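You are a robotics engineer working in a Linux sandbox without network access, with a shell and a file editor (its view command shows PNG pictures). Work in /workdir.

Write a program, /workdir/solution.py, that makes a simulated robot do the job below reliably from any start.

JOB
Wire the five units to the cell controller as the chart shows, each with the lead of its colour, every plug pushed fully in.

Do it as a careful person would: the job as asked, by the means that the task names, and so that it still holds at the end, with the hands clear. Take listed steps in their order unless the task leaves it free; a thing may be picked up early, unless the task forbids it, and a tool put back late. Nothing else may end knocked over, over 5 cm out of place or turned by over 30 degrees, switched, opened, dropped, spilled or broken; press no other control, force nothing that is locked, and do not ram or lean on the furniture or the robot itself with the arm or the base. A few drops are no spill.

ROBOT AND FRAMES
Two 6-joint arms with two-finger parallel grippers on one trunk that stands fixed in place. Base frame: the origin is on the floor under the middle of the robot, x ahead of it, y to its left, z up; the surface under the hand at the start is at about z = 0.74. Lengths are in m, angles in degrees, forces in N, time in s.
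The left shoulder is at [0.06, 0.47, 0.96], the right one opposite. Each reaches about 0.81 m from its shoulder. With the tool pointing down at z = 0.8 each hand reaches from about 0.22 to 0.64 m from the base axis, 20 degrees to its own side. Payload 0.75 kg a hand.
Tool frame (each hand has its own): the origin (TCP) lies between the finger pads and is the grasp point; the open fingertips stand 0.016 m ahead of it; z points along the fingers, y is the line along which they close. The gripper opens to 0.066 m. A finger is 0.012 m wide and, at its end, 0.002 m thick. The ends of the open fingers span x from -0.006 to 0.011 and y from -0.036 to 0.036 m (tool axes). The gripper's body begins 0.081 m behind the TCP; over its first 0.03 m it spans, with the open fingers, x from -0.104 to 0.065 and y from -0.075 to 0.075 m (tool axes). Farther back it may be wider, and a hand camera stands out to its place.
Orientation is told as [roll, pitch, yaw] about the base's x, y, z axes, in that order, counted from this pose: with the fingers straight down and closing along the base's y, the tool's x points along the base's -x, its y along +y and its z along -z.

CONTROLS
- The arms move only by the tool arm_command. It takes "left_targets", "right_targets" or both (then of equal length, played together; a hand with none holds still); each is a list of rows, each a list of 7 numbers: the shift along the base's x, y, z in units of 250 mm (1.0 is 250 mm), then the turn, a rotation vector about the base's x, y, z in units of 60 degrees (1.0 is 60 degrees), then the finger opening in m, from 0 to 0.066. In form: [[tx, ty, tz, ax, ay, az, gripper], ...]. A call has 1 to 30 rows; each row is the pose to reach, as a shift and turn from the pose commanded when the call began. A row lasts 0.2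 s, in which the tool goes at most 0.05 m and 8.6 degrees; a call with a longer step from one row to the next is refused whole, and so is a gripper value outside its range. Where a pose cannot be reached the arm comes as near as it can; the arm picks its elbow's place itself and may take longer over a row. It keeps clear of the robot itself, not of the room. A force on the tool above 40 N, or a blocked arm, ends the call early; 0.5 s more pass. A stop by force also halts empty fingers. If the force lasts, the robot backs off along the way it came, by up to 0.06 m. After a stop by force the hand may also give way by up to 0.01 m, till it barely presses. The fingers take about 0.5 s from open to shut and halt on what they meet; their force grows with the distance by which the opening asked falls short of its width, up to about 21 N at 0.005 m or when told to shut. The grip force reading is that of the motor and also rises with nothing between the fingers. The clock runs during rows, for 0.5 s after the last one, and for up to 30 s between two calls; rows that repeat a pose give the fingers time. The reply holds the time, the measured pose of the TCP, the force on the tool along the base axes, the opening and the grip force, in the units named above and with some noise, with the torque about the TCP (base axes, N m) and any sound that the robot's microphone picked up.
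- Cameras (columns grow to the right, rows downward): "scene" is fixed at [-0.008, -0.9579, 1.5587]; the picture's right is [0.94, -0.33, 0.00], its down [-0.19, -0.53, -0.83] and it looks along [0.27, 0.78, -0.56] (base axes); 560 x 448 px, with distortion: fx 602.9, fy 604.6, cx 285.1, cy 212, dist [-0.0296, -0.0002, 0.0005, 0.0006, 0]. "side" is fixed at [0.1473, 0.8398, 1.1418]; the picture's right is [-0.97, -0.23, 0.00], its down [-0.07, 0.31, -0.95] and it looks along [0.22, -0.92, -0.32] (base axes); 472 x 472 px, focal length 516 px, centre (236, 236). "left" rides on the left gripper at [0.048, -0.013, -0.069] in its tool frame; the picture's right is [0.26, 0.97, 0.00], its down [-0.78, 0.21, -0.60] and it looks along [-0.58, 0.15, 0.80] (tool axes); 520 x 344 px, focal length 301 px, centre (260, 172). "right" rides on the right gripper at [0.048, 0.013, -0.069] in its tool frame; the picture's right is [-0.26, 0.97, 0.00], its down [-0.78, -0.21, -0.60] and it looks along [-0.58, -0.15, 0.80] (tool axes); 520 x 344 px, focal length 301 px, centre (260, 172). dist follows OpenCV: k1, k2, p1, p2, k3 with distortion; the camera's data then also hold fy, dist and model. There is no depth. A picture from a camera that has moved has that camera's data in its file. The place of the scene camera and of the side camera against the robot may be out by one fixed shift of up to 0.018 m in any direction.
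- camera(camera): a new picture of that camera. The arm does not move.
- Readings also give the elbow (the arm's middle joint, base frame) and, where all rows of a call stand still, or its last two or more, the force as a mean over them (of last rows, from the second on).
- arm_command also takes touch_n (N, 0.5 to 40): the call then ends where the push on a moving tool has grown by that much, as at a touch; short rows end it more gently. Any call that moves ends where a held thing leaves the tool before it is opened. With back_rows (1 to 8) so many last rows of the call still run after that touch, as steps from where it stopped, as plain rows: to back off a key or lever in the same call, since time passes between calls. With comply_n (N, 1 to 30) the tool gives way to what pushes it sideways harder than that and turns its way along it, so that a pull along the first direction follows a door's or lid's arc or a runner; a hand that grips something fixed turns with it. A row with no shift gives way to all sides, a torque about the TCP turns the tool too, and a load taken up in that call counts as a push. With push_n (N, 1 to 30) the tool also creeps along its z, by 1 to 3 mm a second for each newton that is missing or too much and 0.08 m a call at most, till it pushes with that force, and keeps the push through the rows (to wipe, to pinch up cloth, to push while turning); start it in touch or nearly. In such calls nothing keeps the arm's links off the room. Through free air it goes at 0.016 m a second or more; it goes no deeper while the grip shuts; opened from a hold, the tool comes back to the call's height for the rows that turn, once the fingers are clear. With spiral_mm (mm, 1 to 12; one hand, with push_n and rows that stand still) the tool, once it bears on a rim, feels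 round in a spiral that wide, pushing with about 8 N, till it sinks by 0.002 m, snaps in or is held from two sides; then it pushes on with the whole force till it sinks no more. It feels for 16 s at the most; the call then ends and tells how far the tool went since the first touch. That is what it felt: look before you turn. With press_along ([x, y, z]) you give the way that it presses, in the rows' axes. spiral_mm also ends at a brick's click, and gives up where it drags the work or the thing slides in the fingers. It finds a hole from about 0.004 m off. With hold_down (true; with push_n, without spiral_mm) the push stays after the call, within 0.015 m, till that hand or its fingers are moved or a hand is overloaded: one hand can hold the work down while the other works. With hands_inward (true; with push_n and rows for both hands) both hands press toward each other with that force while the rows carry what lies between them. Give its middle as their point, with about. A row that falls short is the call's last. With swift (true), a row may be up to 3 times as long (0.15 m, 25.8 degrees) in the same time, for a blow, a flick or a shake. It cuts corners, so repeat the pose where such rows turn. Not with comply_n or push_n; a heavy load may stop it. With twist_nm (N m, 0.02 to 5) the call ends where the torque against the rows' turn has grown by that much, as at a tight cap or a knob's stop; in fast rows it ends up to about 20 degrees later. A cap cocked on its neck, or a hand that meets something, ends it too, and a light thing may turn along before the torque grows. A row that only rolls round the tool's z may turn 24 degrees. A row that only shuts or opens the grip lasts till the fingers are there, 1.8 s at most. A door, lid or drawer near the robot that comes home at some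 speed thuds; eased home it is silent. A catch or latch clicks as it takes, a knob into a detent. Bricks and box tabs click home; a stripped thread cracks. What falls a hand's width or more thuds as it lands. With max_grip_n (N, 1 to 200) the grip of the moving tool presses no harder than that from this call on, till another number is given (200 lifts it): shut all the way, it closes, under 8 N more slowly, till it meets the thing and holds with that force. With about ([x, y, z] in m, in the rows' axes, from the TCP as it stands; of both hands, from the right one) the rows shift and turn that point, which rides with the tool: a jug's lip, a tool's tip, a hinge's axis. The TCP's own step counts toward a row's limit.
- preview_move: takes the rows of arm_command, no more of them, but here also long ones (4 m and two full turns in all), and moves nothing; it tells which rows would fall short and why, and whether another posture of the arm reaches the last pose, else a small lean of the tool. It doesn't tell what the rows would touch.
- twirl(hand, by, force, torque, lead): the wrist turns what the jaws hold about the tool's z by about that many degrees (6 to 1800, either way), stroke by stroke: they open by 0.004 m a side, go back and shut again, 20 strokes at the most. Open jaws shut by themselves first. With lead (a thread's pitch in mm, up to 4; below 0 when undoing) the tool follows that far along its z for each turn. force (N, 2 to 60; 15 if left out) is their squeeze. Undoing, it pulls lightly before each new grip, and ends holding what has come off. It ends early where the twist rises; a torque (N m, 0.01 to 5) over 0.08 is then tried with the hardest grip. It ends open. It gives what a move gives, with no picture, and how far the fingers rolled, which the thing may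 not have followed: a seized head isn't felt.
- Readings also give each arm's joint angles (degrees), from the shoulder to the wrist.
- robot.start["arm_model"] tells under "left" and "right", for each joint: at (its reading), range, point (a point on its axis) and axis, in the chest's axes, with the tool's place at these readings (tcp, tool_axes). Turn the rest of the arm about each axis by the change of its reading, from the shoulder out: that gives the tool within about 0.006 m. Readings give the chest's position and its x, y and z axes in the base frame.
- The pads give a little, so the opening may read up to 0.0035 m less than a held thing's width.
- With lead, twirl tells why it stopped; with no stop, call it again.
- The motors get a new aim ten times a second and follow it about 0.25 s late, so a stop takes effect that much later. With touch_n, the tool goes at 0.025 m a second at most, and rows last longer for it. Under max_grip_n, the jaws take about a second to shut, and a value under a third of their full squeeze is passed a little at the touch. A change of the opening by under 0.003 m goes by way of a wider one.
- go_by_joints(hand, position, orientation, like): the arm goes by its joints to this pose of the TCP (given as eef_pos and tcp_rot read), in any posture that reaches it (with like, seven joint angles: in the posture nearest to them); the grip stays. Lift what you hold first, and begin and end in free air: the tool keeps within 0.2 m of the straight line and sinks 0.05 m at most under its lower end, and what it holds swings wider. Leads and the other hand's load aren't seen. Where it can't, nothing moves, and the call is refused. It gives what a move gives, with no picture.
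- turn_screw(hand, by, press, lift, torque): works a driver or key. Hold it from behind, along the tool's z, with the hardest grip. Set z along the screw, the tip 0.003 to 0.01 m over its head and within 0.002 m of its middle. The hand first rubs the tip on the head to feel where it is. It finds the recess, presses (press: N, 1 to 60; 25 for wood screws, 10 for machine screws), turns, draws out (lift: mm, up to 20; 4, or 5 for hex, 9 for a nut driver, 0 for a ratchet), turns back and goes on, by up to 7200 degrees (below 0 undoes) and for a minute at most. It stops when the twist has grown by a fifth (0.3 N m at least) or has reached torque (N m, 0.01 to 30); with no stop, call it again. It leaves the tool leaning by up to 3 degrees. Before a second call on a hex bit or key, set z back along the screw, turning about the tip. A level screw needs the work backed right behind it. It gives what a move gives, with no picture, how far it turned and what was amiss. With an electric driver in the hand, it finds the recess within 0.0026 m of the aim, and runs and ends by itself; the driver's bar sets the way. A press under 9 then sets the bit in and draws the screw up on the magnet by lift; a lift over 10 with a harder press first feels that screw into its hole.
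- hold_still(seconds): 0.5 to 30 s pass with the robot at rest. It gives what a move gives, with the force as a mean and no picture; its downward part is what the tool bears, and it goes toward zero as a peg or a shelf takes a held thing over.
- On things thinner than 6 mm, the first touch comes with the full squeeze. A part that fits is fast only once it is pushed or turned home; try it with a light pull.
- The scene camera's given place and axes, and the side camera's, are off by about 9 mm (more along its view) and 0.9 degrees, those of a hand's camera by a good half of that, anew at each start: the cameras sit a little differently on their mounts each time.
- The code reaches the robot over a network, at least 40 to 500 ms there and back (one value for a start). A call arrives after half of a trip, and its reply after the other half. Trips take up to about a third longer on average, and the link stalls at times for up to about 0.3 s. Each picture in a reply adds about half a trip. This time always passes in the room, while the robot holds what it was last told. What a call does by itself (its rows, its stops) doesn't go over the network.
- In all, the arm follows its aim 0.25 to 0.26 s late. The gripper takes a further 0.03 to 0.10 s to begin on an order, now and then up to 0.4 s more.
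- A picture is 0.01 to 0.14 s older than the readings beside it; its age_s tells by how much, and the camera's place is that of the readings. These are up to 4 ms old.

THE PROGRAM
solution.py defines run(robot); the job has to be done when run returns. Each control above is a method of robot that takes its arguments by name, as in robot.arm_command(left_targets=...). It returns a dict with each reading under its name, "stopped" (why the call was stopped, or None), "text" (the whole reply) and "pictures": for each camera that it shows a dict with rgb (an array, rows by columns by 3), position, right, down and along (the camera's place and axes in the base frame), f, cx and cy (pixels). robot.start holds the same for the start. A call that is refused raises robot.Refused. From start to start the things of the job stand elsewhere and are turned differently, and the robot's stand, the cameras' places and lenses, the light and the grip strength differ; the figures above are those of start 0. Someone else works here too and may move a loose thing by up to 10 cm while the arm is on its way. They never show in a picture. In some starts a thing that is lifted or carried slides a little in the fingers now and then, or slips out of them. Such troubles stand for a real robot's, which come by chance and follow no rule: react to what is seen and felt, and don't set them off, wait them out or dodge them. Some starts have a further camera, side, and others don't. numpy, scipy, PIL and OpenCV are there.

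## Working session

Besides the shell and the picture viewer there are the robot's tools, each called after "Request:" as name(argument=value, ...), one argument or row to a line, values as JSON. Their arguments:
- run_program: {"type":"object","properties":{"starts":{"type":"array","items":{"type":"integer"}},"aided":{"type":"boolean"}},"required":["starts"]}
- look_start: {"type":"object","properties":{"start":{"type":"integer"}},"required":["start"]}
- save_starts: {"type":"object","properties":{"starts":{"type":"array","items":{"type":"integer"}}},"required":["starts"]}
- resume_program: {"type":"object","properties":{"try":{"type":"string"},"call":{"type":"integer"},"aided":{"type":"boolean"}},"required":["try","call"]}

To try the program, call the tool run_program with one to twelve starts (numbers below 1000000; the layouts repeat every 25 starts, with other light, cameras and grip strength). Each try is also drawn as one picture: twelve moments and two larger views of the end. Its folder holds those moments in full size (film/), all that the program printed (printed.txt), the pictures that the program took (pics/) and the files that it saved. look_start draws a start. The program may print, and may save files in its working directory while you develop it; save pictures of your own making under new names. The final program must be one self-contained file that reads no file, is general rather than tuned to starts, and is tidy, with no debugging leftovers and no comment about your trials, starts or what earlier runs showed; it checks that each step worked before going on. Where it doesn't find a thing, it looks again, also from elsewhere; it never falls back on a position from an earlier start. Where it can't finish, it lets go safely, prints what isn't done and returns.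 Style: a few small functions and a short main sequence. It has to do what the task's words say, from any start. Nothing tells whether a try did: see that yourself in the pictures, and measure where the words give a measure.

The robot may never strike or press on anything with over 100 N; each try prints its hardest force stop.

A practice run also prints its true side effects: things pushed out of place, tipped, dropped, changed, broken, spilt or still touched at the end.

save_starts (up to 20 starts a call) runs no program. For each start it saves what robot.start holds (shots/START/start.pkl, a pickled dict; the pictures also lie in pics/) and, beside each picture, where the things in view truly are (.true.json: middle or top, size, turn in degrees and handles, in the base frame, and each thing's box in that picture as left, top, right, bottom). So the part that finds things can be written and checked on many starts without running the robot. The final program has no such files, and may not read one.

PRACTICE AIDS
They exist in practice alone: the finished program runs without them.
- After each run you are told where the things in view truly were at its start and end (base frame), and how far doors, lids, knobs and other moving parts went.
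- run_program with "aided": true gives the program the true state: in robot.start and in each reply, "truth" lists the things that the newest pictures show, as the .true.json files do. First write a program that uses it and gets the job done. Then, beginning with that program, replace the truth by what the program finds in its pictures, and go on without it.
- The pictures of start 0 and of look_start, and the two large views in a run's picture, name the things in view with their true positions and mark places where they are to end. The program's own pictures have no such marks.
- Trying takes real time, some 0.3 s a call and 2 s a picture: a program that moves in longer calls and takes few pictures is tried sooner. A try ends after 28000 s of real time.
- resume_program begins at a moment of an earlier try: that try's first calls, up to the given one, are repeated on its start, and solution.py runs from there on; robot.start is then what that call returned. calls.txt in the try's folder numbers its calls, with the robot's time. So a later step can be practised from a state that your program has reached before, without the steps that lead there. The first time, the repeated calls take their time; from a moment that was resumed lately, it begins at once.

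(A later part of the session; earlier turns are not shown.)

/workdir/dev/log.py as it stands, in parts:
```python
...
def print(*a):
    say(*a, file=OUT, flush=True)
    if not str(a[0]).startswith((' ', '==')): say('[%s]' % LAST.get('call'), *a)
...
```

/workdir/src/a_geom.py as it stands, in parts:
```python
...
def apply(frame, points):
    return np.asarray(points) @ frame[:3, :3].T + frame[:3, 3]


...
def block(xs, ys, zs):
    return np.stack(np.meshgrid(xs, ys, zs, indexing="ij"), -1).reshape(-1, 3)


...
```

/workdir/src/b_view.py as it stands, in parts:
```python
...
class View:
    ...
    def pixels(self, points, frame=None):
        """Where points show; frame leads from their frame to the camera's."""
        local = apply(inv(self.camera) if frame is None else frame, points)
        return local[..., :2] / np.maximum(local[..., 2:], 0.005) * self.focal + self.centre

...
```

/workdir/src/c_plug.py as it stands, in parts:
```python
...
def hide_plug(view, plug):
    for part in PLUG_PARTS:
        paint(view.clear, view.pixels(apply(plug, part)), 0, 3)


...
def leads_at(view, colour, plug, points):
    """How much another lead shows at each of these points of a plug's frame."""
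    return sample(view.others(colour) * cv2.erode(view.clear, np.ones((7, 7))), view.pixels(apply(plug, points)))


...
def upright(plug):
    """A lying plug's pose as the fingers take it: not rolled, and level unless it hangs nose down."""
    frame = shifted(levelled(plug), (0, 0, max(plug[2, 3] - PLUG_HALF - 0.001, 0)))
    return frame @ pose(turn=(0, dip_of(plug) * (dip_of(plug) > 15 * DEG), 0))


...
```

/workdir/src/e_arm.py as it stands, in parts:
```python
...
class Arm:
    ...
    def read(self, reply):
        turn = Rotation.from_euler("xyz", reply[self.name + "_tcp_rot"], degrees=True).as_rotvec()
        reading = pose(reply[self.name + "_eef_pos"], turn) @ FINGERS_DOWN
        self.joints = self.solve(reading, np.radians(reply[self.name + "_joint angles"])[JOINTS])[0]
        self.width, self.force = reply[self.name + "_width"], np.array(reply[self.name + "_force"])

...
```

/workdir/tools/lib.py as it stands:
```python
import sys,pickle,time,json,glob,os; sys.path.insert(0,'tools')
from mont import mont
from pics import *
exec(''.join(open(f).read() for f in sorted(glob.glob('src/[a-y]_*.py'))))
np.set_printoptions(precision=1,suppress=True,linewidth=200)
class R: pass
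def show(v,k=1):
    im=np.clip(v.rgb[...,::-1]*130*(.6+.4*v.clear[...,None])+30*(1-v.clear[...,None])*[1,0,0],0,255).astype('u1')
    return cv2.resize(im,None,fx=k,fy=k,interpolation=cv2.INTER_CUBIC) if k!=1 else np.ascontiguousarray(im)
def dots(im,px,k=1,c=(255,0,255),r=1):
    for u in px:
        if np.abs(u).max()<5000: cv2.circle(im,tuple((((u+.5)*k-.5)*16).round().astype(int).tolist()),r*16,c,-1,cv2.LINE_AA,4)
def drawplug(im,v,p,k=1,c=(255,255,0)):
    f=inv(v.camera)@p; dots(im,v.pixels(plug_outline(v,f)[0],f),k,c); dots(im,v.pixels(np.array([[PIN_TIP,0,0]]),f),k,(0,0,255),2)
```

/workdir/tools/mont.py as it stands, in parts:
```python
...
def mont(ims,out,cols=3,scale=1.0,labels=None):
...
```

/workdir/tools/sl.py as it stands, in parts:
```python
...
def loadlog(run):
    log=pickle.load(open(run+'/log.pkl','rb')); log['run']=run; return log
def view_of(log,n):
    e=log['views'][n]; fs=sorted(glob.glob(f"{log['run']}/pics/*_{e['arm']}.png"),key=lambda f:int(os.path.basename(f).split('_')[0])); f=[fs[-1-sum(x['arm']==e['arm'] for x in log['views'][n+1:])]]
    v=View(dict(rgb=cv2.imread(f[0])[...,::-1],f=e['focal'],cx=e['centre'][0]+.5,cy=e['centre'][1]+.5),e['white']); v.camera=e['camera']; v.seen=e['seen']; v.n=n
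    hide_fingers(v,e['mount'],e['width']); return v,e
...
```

View /workdir/view/a.png

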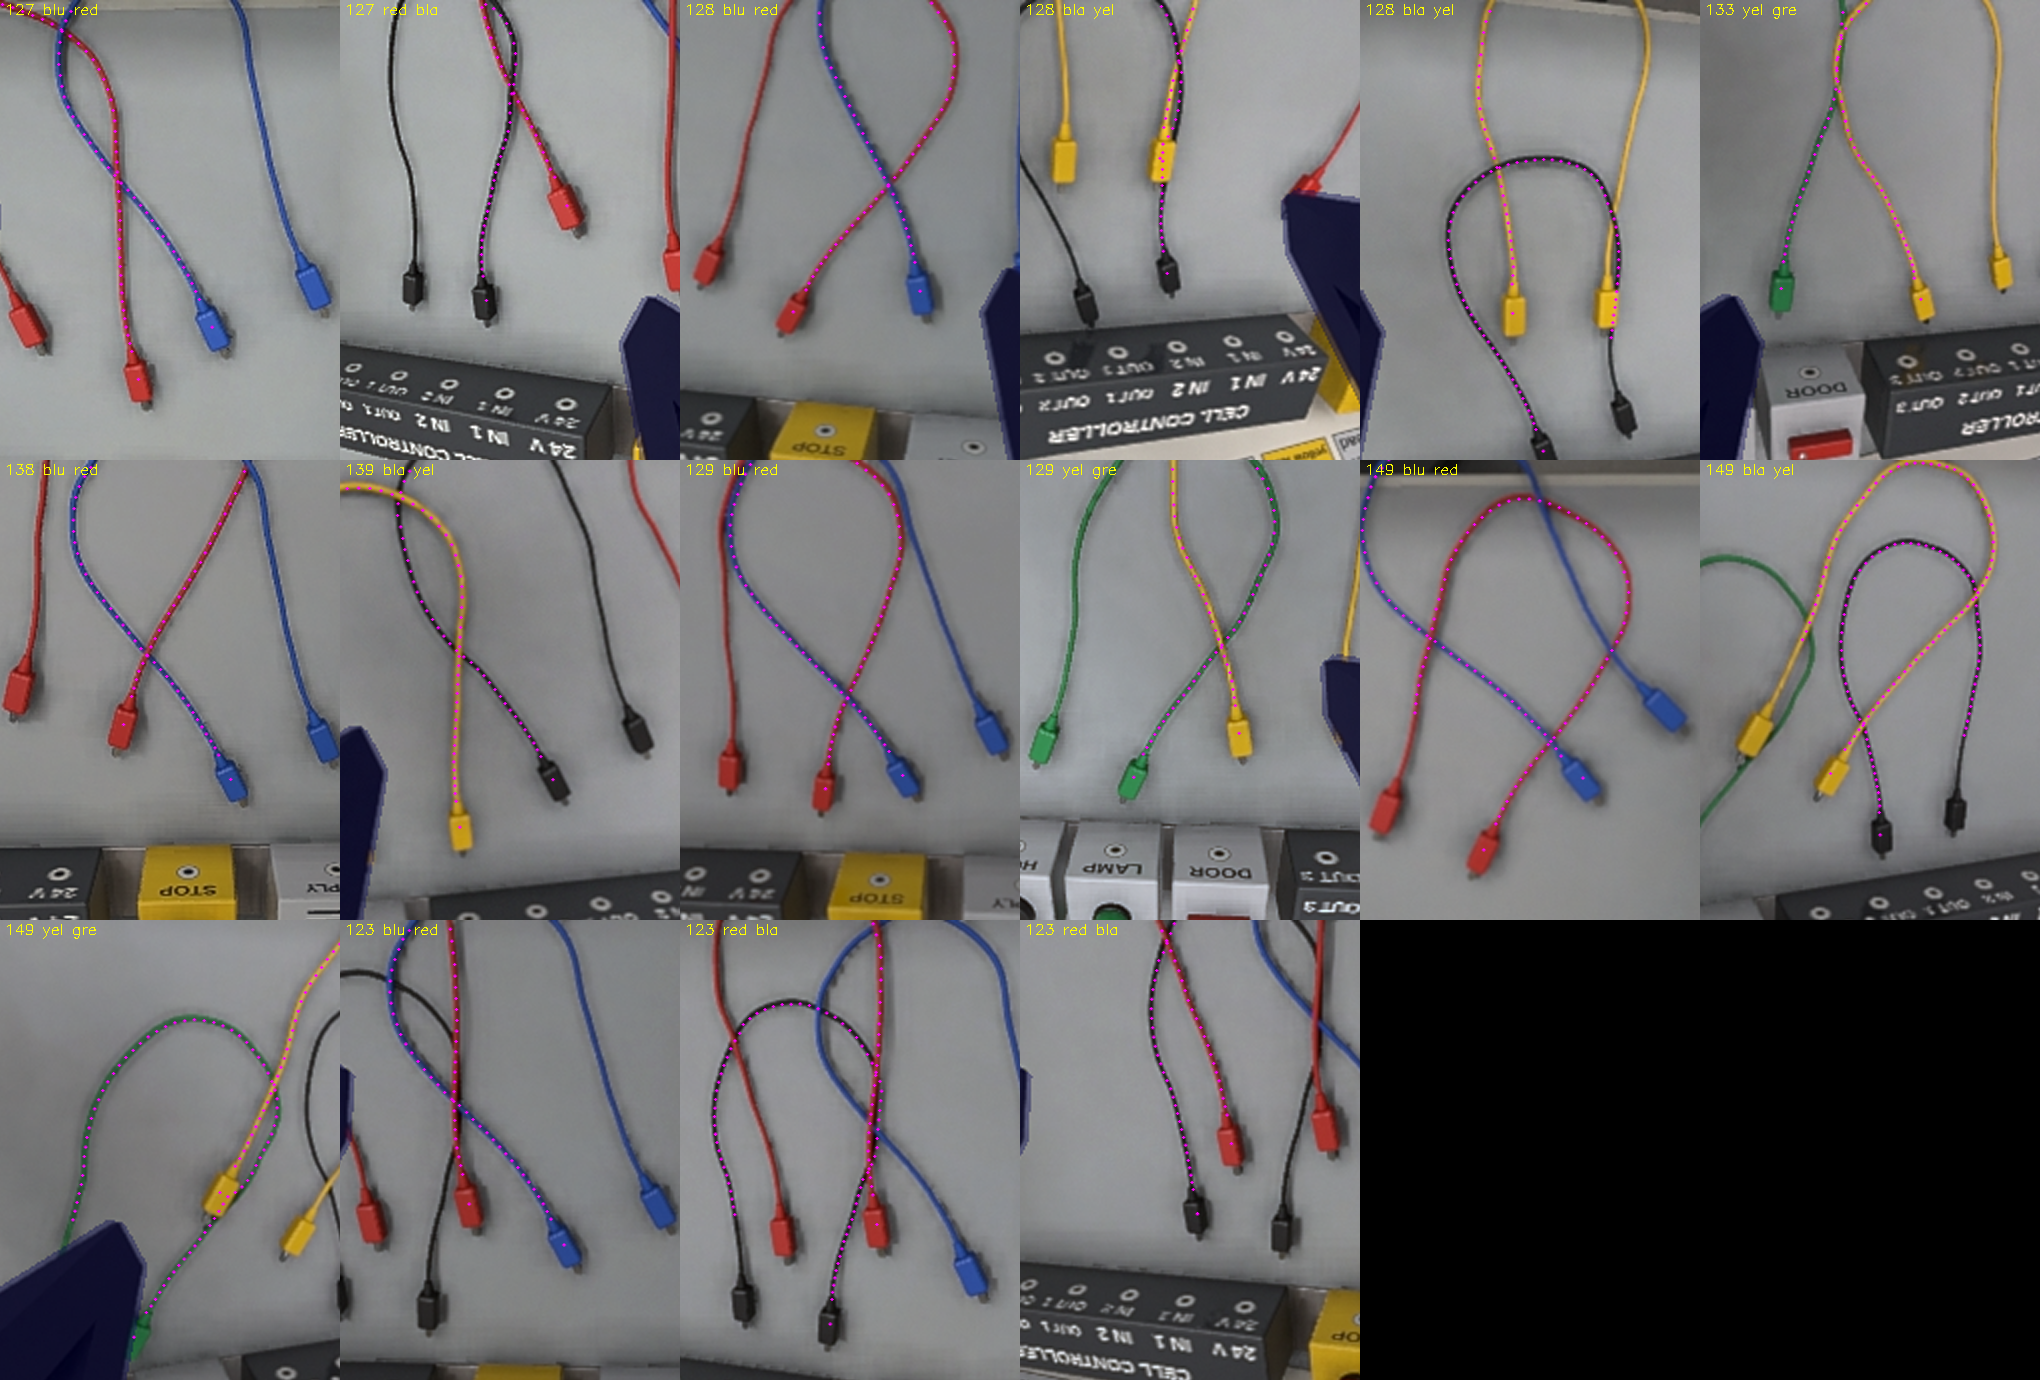

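```bash
cd /workdir && cat > tools/bs.py <<'EOF'
exec(open('tools/sl.py').read().split("if __name__")[0])
import re
ZONE=block(np.linspace(-.004,.010,6),[-.015,-.013,-.011,-.009,.009,.011,.013,.015],[-.005])
ims=[];names=[];tot=0
for run in sorted(glob.glob('runs/01[789]_*')):
    log=loadlog(run); L=open(run+'/log.txt').read().split('\n')
    for i,l in enumerate(L):
        m=re.match(r' look (\d+)',l)
        if m and L[i-1].startswith('     grip 0.032') and 'lying' in L[i+1]:
            v,e=view_of(log,int(m[1])); c,p=e['plugs'][0][:2]; tot+=1
            hide_plug(v,p) if 0 else 0
            s=leads_at(v,c,upright(p),ZONE)
            w=[x for x in L[i+1:i+12] if 'grip 0.0 ' in x][:1]
            if s.mean()>.02:
                print(run[5:],m[1],c,'%.2f'%s.mean(),w,[x[:60] for x in L[i+1:i+25] if x.startswith(('Trying','STOP'))])
                v.clear[:]=1; im=show(v); dots(im,v.pixels(apply(upright(p),ZONE)),1); q=v.pixels(p[:3,3]); x=int(np.clip(q[0]-80,0,360)); y=int(np.clip(q[1]-80,0,184)); ims.append(im[y:y+160,x:x+160]); names.append('%s %s %.2f'%(run[-3:],m[1],s.mean()))
print(tot,len(ims)); mont(ims[:60],'view/a.png',10,1,names[:60])
EOF
python tools/bs.py
```

```text
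017_start102 17 yellow 0.35 ['     grip 0.0 w 14.0'] []
017_start102 22 red 0.42 ['     grip 0.0 w 14.0'] []
017_start102 44 yellow 0.27 ['     grip 0.0 w 13.5'] []
017_start102 53 red 0.23 ['     grip 0.0 w 13.3'] []
017_start102 58 yellow 0.63 ['     grip 0.0 w 16.4'] ['Trying again: the yellow plug could not be gripped']
017_start102 67 yellow 0.66 ['     grip 0.0 w 14.2'] []
017_start102 79 green 0.24 ['     grip 0.0 w 13.9'] []
017_start102 87 green 0.31 ['     grip 0.0 w 14.0'] []
017_start102 115 blue 0.44 ['     grip 0.0 w 14.2'] []
017_start102 120 blue 0.50 ['     grip 0.0 w 13.8'] []
017_start102 128 blue 0.33 ['     grip 0.0 w 13.6'] []
017_start102 142 red 0.66 ['     grip 0.0 w 13.9'] []
017_start108 16 green 0.20 ['     grip 0.0 w 13.8'] []
017_start108 27 yellow 0.48 ['     grip 0.0 w 13.5'] []
017_start108 32 green 0.16 ['     grip 0.0 w 13.8'] []
017_start108 47 yellow 0.36 ['     grip 0.0 w 13.7'] []
017_start108 72 red 0.24 ['     grip 0.0 w 13.8'] []
017_start108 81 yellow 0.39 ['     grip 0.0 w 13.8'] []
017_start108 86 yellow 0.44 ['     grip 0.0 w 14.0'] []
017_start108 95 blue 0.38 ['     grip 0.0 w 13.7'] []
017_start108 100 blue 0.56 ['     grip 0.0 w 13.7'] []
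017_start108 110 blue 0.16 ['     grip 0.0 w 13.7'] []
017_start108 120 red 0.47 ['     grip 0.0 w 13.7'] []
017_start108 129 yellow 0.29 ['     grip 0.0 w 13.9'] []
017_start108 134 yellow 0.52 ['     grip 0.0 w 13.6'] []
017_start112 18 blue 0.32 ['     grip 0.0 w 14.2'] []
017_start112 23 red 0.30 ['     grip 0.0 w 14.1'] []
017_start112 31 red 0.09 ['     grip 0.0 w 13.8'] []
017_start112 40 yellow 0.27 ['     grip 0.0 w 13.9'] []
017_start112 59 yellow 0.23 ['     grip 0.0 w 14.1'] []
017_start112 69 yellow 0.45 ['     grip 0.0 w 13.9'] []
017_start112 79 green 0.21 ['     grip 0.0 w 13.7'] []
017_start112 87 green 0.19 ['     grip 0.0 w 13.8'] []
017_start112 106 blue 0.27 ['     grip 0.0 w 13.8'] []
017_start112 115 blue 0.41 ['     grip 0.0 w 14.0'] []
017_start112 124 blue 0.21 ['     grip 0.0 w 13.9'] []
017_start112 129 blue 0.31 ['     grip 0.0 w 13.9'] []
017_start117 16 yellow 0.16 ['     grip 0.0 w 13.9'] []
017_start117 21 red 0.19 ['     grip 0.0 w 14.1'] []
017_start117 43 yellow 0.23 ['     grip 0.0 w 13.6'] []
017_start117 52 red 0.16 ['     grip 0.0 w 13.5'] []
017_start117 57 yellow 0.20 ['     grip 0.0 w 13.6'] []
017_start117 65 green 0.31 ['     grip 0.0 w 13.9'] []
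017_start117 73 green 0.23 ['     grip 0.0 w 13.8'] []
017_start117 90 blue 0.38 ['     grip 0.0 w 14.0'] []
017_start117 95 red 0.29 ['     grip 0.0 w 13.7'] []
017_start117 103 blue 0.37 ['     grip 0.0 w 13.7'] []
017_start117 112 blue 0.05 ['     grip 0.0 w 13.5'] []
017_start117 117 blue 0.21 ['     grip 0.0 w 13.9'] []
017_start118 18 yellow 0.42 ['     grip 0.0 w 14.4'] []
017_start118 24 red 0.11 ['     grip 0.0 w 14.3'] []
017_start118 29 red 0.09 ['     grip 0.0 w 14.0'] []
017_start118 57 yellow 0.25 ['     grip 0.0 w 14.0'] []
017_start118 70 blue 0.40 ['     grip 0.0 w 14.1'] []
017_start118 75 yellow 0.30 ['     grip 0.0 w 14.1'] []
017_start118 83 green 0.19 ['     grip 0.0 w 14.0'] []
017_start118 91 green 0.37 ['     grip 0.0 w 14.1'] []
017_start118 110 blue 0.50 ['     grip 0.0 w 14.0'] []
017_start118 115 blue 0.49 ['     grip 0.0 w 14.2'] []
017_start118 127 blue 0.22 ['     grip 0.0 w 13.9'] []
017_start118 132 blue 0.26 ['     grip 0.0 w 14.2'] []
017_start118 157 red 0.55 ['     grip 0.0 w 14.0'] []
017_start118 179 blue 0.34 ['     grip 0.0 w 13.9'] []
017_start121 16 red 0.36 ['     grip 0.0 w 14.1'] []
017_start121 21 red 0.23 ['     grip 0.0 w 14.1'] []
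017_start121 30 yellow 0.29 ['     grip 0.0 w 14.0'] []
017_start121 49 yellow 0.21 ['     grip 0.0 w 13.8'] []
017_start121 57 yellow 0.53 ['     grip 0.0 w 13.9'] []
017_start121 65 green 0.12 ['     grip 0.0 w 13.8'] []
017_start121 73 green 0.19 ['     grip 0.0 w 13.8'] []
017_start121 96 blue 0.37 ['     grip 0.0 w 14.1'] []
017_start121 101 blue 0.48 ['     grip 0.0 w 14.1'] []
017_start121 109 blue 0.20 ['     grip 0.0 w 13.7'] []
017_start121 117 red 0.43 ['     grip 0.0 w 13.9'] []
017_start122 16 yellow 0.34 ['     grip 0.0 w 13.9'] []
017_start122 22 red 0.08 ['     grip 0.0 w 13.8'] []
017_start122 27 red 0.15 ['     grip 0.0 w 13.8'] []
017_start122 49 yellow 0.34 ['     grip 0.0 w 13.7'] []
017_start122 57 yellow 0.21 ['     grip 0.0 w 14.0'] []
017_start122 65 green 0.14 ['     grip 0.0 w 13.8'] []
017_start122 73 green 0.20 ['     grip 0.0 w 13.9'] []
017_start122 90 blue 0.45 ['     grip 0.0 w 13.8'] []
017_start122 96 red 0.20 ['     grip 0.0 w 13.9'] []
017_start122 104 blue 0.46 ['     grip 0.0 w 13.9'] []
017_start122 112 blue 0.18 ['     grip 0.0 w 13.8'] []
017_start123 29 yellow 0.43 ['     grip 0.0 w 13.6'] []
017_start123 34 red 0.19 ['     grip 0.0 w 13.9'] []
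017_start123 42 yellow 0.25 ['     grip 0.0 w 14.1'] []
017_start123 50 yellow 0.22 ['     grip 0.0 w 14.1'] []
017_start123 58 green 0.23 ['     grip 0.0 w 13.8'] []
017_start123 66 green 0.35 ['     grip 0.0 w 13.8'] []
017_start123 83 blue 0.29 ['     grip 0.0 w 13.8'] []
017_start123 88 blue 0.35 ['     grip 0.0 w 13.9'] []
017_start123 96 blue 0.13 ['     grip 0.0 w 13.8'] []
017_start123 106 red 0.67 ['     grip 0.0 w 14.1'] []
018_start127 16 red 0.42 ['     grip 0.0 w 14.2'] []
018_start127 39 yellow 0.34 ['     grip 0.0 w 14.1'] []
018_start127 44 yellow 0.31 ['     grip 0.0 w 14.1'] []
018_start127 53 red 0.22 ['     grip 0.0 w 14.1'] []
018_start127 58 yellow 0.44 ['     grip 0.0 w 14.0'] []
018_start127 66 green 0.23 ['     grip 0.0 w 14.0'] []
018_start127 74 green 0.34 ['     grip 0.0 w 14.1'] []
018_start127 93 blue 0.42 ['     grip 0.0 w 14.1'] []
018_start127 98 blue 0.47 ['     grip 0.0 w 14.3'] []
018_start127 109 blue 0.41 ['     grip 0.0 w 14.1'] []
018_start127 117 red 0.49 ['     grip 0.0 w 14.1'] []
018_start128 17 red 0.07 ['     grip 0.0 w 13.8'] []
018_start128 27 yellow 0.37 ['     grip 0.0 w 14.4'] []
018_start128 38 yellow 0.28 ['     grip 0.0 w 14.2'] []
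018_start128 46 green 0.14 ['     grip 0.0 w 14.1'] []
018_start128 54 green 0.26 ['     grip 0.0 w 13.8'] []
018_start128 63 black 0.06 ['     grip 0.0 w 13.9'] []
018_start128 81 yellow 0.71 ['     grip 0.0 w 13.8'] []
018_start128 101 blue 0.24 ['     grip 0.0 w 13.8'] []
018_start128 106 red 0.03 ['     grip 0.0 w 13.6'] []
018_start128 114 blue 0.28 ['     grip 0.0 w 13.8'] []
018_start128 122 blue 0.25 ['     grip 0.0 w 13.9'] []
018_start132 15 red 0.17 ['     grip 0.0 w 13.8'] []
018_start132 44 yellow 0.49 ['     grip 0.0 w 14.1'] []
018_start132 49 yellow 0.22 ['     grip 0.0 w 14.2'] []
018_start132 59 yellow 0.28 ['     grip 0.0 w 14.0'] []
018_start132 69 green 0.26 ['     grip 0.0 w 13.7'] []
018_start132 74 green 0.22 ['     grip 0.0 w 13.9'] []
018_start132 84 green 0.31 ['     grip 0.0 w 13.9'] []
018_start132 101 blue 0.23 ['     grip 0.0 w 13.4'] []
018_start132 106 blue 0.32 ['     grip 0.0 w 13.6'] []
018_start132 116 blue 0.35 ['     grip 0.0 w 13.7'] []
018_start132 124 red 0.23 ['     grip 0.0 w 13.9'] []
018_start133 15 green 0.15 ['     grip 0.0 w 13.9'] []
018_start133 24 yellow 0.64 ['     grip 0.0 w 13.9'] []
018_start133 29 green 0.16 ['     grip 0.0 w 13.7'] []
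018_start133 44 yellow 0.33 ['     grip 0.0 w 14.0'] []
018_start133 65 red 0.15 ['     grip 0.0 w 14.0'] []
018_start133 74 yellow 0.34 ['     grip 0.0 w 13.7'] []
018_start133 79 yellow 0.51 ['     grip 0.0 w 14.0'] ['Trying again: another lead was caught with the yellow plug']
018_start133 83 yellow 0.25 ['     grip 0.0 w 14.0'] []
018_start133 92 blue 0.33 ['     grip 0.0 w 14.2'] []
018_start133 97 blue 0.63 ['     grip 0.0 w 14.0'] []
018_start133 107 blue 0.14 ['     grip 0.0 w 14.0'] []
018_start133 115 red 0.48 ['     grip 0.0 w 13.7'] []
018_start133 124 yellow 0.77 ['     grip 0.0 w 13.5'] []
018_start133 130 yellow 0.38 ['     grip 0.0 w 14.0'] []
018_start134 28 red 0.23 ['     grip 0.0 w 13.6'] []
018_start134 41 yellow 0.26 ['     grip 0.0 w 13.8'] []
018_start134 46 yellow 0.25 ['     grip 0.0 w 13.8'] []
018_start134 58 yellow 0.39 ['     grip 0.0 w 13.9'] []
018_start134 66 green 0.29 ['     grip 0.0 w 14.0'] []
018_start134 74 green 0.22 ['     grip 0.0 w 14.1'] []
018_start134 91 blue 0.19 ['     grip 0.0 w 13.9'] []
018_start134 96 blue 0.46 ['     grip 0.0 w 13.8'] []
018_start134 104 blue 0.18 ['     grip 0.0 w 14.1'] []
018_start134 128 blue 0.24 ['     grip 0.0 w 13.8'] []
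018_start134 143 red 0.63 ['     grip 0.0 w 13.7'] []
018_start138 24 red 0.15 ['     grip 0.0 w 13.8'] []
018_start138 33 yellow 0.30 ['     grip 0.0 w 13.6'] ['Trying again: another lead was caught with the yellow plug']
018_start138 39 yellow 0.31 ['     grip 0.0 w 13.9'] ['Trying again: another lead was caught with the yellow plug']
018_start138 45 yellow 0.27 ['     grip 0.0 w 14.1'] ['Trying again: another lead was caught with the yellow plug']
018_start138 52 yellow 0.17 ['     grip 0.0 w 13.8'] []
018_start138 60 green 0.12 ['     grip 0.0 w 13.8'] []
018_start138 68 green 0.23 ['     grip 0.0 w 13.7'] []
018_start138 85 blue 0.09 ['     grip 0.0 w 14.0'] []
018_start138 90 blue 0.16 ['     grip 0.0 w 13.9'] []
018_start138 98 blue 0.42 ['     grip 0.0 w 19.2'] ['Trying again: the blue plug could not be gripped']
018_start138 101 blue 0.41 ['     grip 0.0 w 0.0'] ['STOP stopped in row 2 (right hand): the held thing left the ', 'Trying again: the blue plug could not be gripped']
018_start138 104 blue 0.34 ['     grip 0.0 w 19.5'] ['Trying again: the blue plug could not be gripped']
018_start138 109 red 0.62 ['     grip 0.0 w 13.5'] []
018_start138 117 yellow 0.56 ['     grip 0.0 w 13.9'] ['Trying again: another lead was caught with the yellow plug']
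018_start138 122 yellow 0.37 ['     grip 0.0 w 13.8'] ['Trying again: another lead was caught with the yellow plug']
018_start138 127 yellow 0.35 ['     grip 0.0 w 14.1'] []
018_start138 141 black 0.13 ['     grip 0.0 w 14.0'] []
018_start141 15 red 0.20 ['     grip 0.0 w 14.1'] []
018_start141 38 yellow 0.34 ['     grip 0.0 w 13.9'] []
018_start141 43 yellow 0.20 ['     grip 0.0 w 14.2'] []
018_start141 51 yellow 0.39 ['     grip 0.0 w 13.7'] []
018_start141 60 green 0.34 ['     grip 0.0 w 13.9'] []
018_start141 68 green 0.35 ['     grip 0.0 w 13.8'] []
018_start141 87 blue 0.24 ['     grip 0.0 w 14.0'] []
018_start141 92 blue 0.34 ['     grip 0.0 w 14.2'] []
018_start141 102 blue 0.34 ['     grip 0.0 w 14.1'] []
018_start141 110 red 0.40 ['     grip 0.0 w 14.2'] []
018_start144 15 red 0.20 ['     grip 0.0 w 13.7'] []
018_start144 32 yellow 0.19 ['     grip 0.0 w 13.8'] []
018_start144 37 yellow 0.26 ['     grip 0.0 w 13.8'] []
018_start144 46 red 0.23 ['     grip 0.0 w 13.6'] []
018_start144 51 yellow 0.25 ['     grip 0.0 w 13.6'] []
018_start144 59 green 0.16 ['     grip 0.0 w 13.8'] []
018_start144 67 green 0.31 ['     grip 0.0 w 13.8'] []
018_start144 92 blue 0.35 ['     grip 0.0 w 13.7'] []
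018_start144 97 blue 0.38 ['     grip 0.0 w 13.9'] []
018_start144 105 blue 0.18 ['     grip 0.0 w 13.7'] []
018_start144 113 red 0.30 ['     grip 0.0 w 13.8'] []
018_start145 15 red 0.13 ['     grip 0.0 w 13.9'] []
018_start145 32 yellow 0.45 ['     grip 0.0 w 13.9'] []
018_start145 37 yellow 0.19 ['     grip 0.0 w 13.7'] []
018_start145 48 red 0.09 ['     grip 0.0 w 14.1'] []
018_start145 53 yellow 0.27 ['     grip 0.0 w 13.8'] []
018_start145 62 green 0.24 ['     grip 0.0 w 13.7'] []
018_start145 70 green 0.17 ['     grip 0.0 w 13.6'] []
018_start145 89 blue 0.20 ['     grip 0.0 w 13.7'] []
018_start145 94 blue 0.26 ['     grip 0.0 w 13.8'] []
018_start145 102 blue 0.23 ['     grip 0.0 w 14.0'] []
018_start145 110 red 0.49 ['     grip 0.0 w 13.8'] []
018_start149 19 red 0.17 ['     grip 0.0 w 13.9'] []
018_start149 44 yellow 0.31 ['     grip 0.0 w 13.5'] []
018_start149 49 yellow 0.41 ['     grip 0.0 w 13.7'] []
018_start149 57 yellow 0.17 ['     grip 0.0 w 13.9'] []
018_start149 65 green 0.25 ['     grip 0.0 w 13.8'] []
018_start149 73 green 0.18 ['     grip 0.0 w 13.8'] []
018_start149 90 blue 0.49 ['     grip 0.0 w 13.7'] []
018_start149 95 blue 0.45 ['     grip 0.0 w 14.2'] []
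018_start149 105 blue 0.30 ['     grip 0.0 w 14.3'] []
018_start149 113 red 0.57 ['     grip 0.0 w 13.9'] ['Trying again: another lead was caught with the red plug']
018_start149 118 red 0.62 ['     grip 0.0 w 13.9'] []
019_start123 23 blue 0.29 ['     grip 0.0 w 13.8'] []
019_start127 21 red 0.47 ['     grip 0.0 w 13.8'] []
019_start128 21 yellow 0.38 ['     grip 0.0 w 13.7'] ['STOP stopped in row 2 (right hand): the force on the tool pa']
019_start128 25 blue 0.29 ['     grip 0.0 w 13.9'] []
019_start129 21 yellow 0.53 ['     grip 0.0 w 13.9'] []
019_start129 25 blue 0.31 ['     grip 0.0 w 14.1'] []
019_start133 20 green 0.21 ['     grip 0.0 w 13.9'] []
019_start138 21 yellow 0.23 ['     grip 0.0 w 14.1'] []
019_start138 25 blue 0.10 ['     grip 0.0 w 13.7'] []
019_start139 20 yellow 0.50 ['     grip 0.0 w 13.8'] []
019_start149 24 yellow 0.28 ['     grip 0.0 w 14.1'] []
019_start149 28 blue 0.49 ['     grip 0.0 w 13.8'] []
285 225
```

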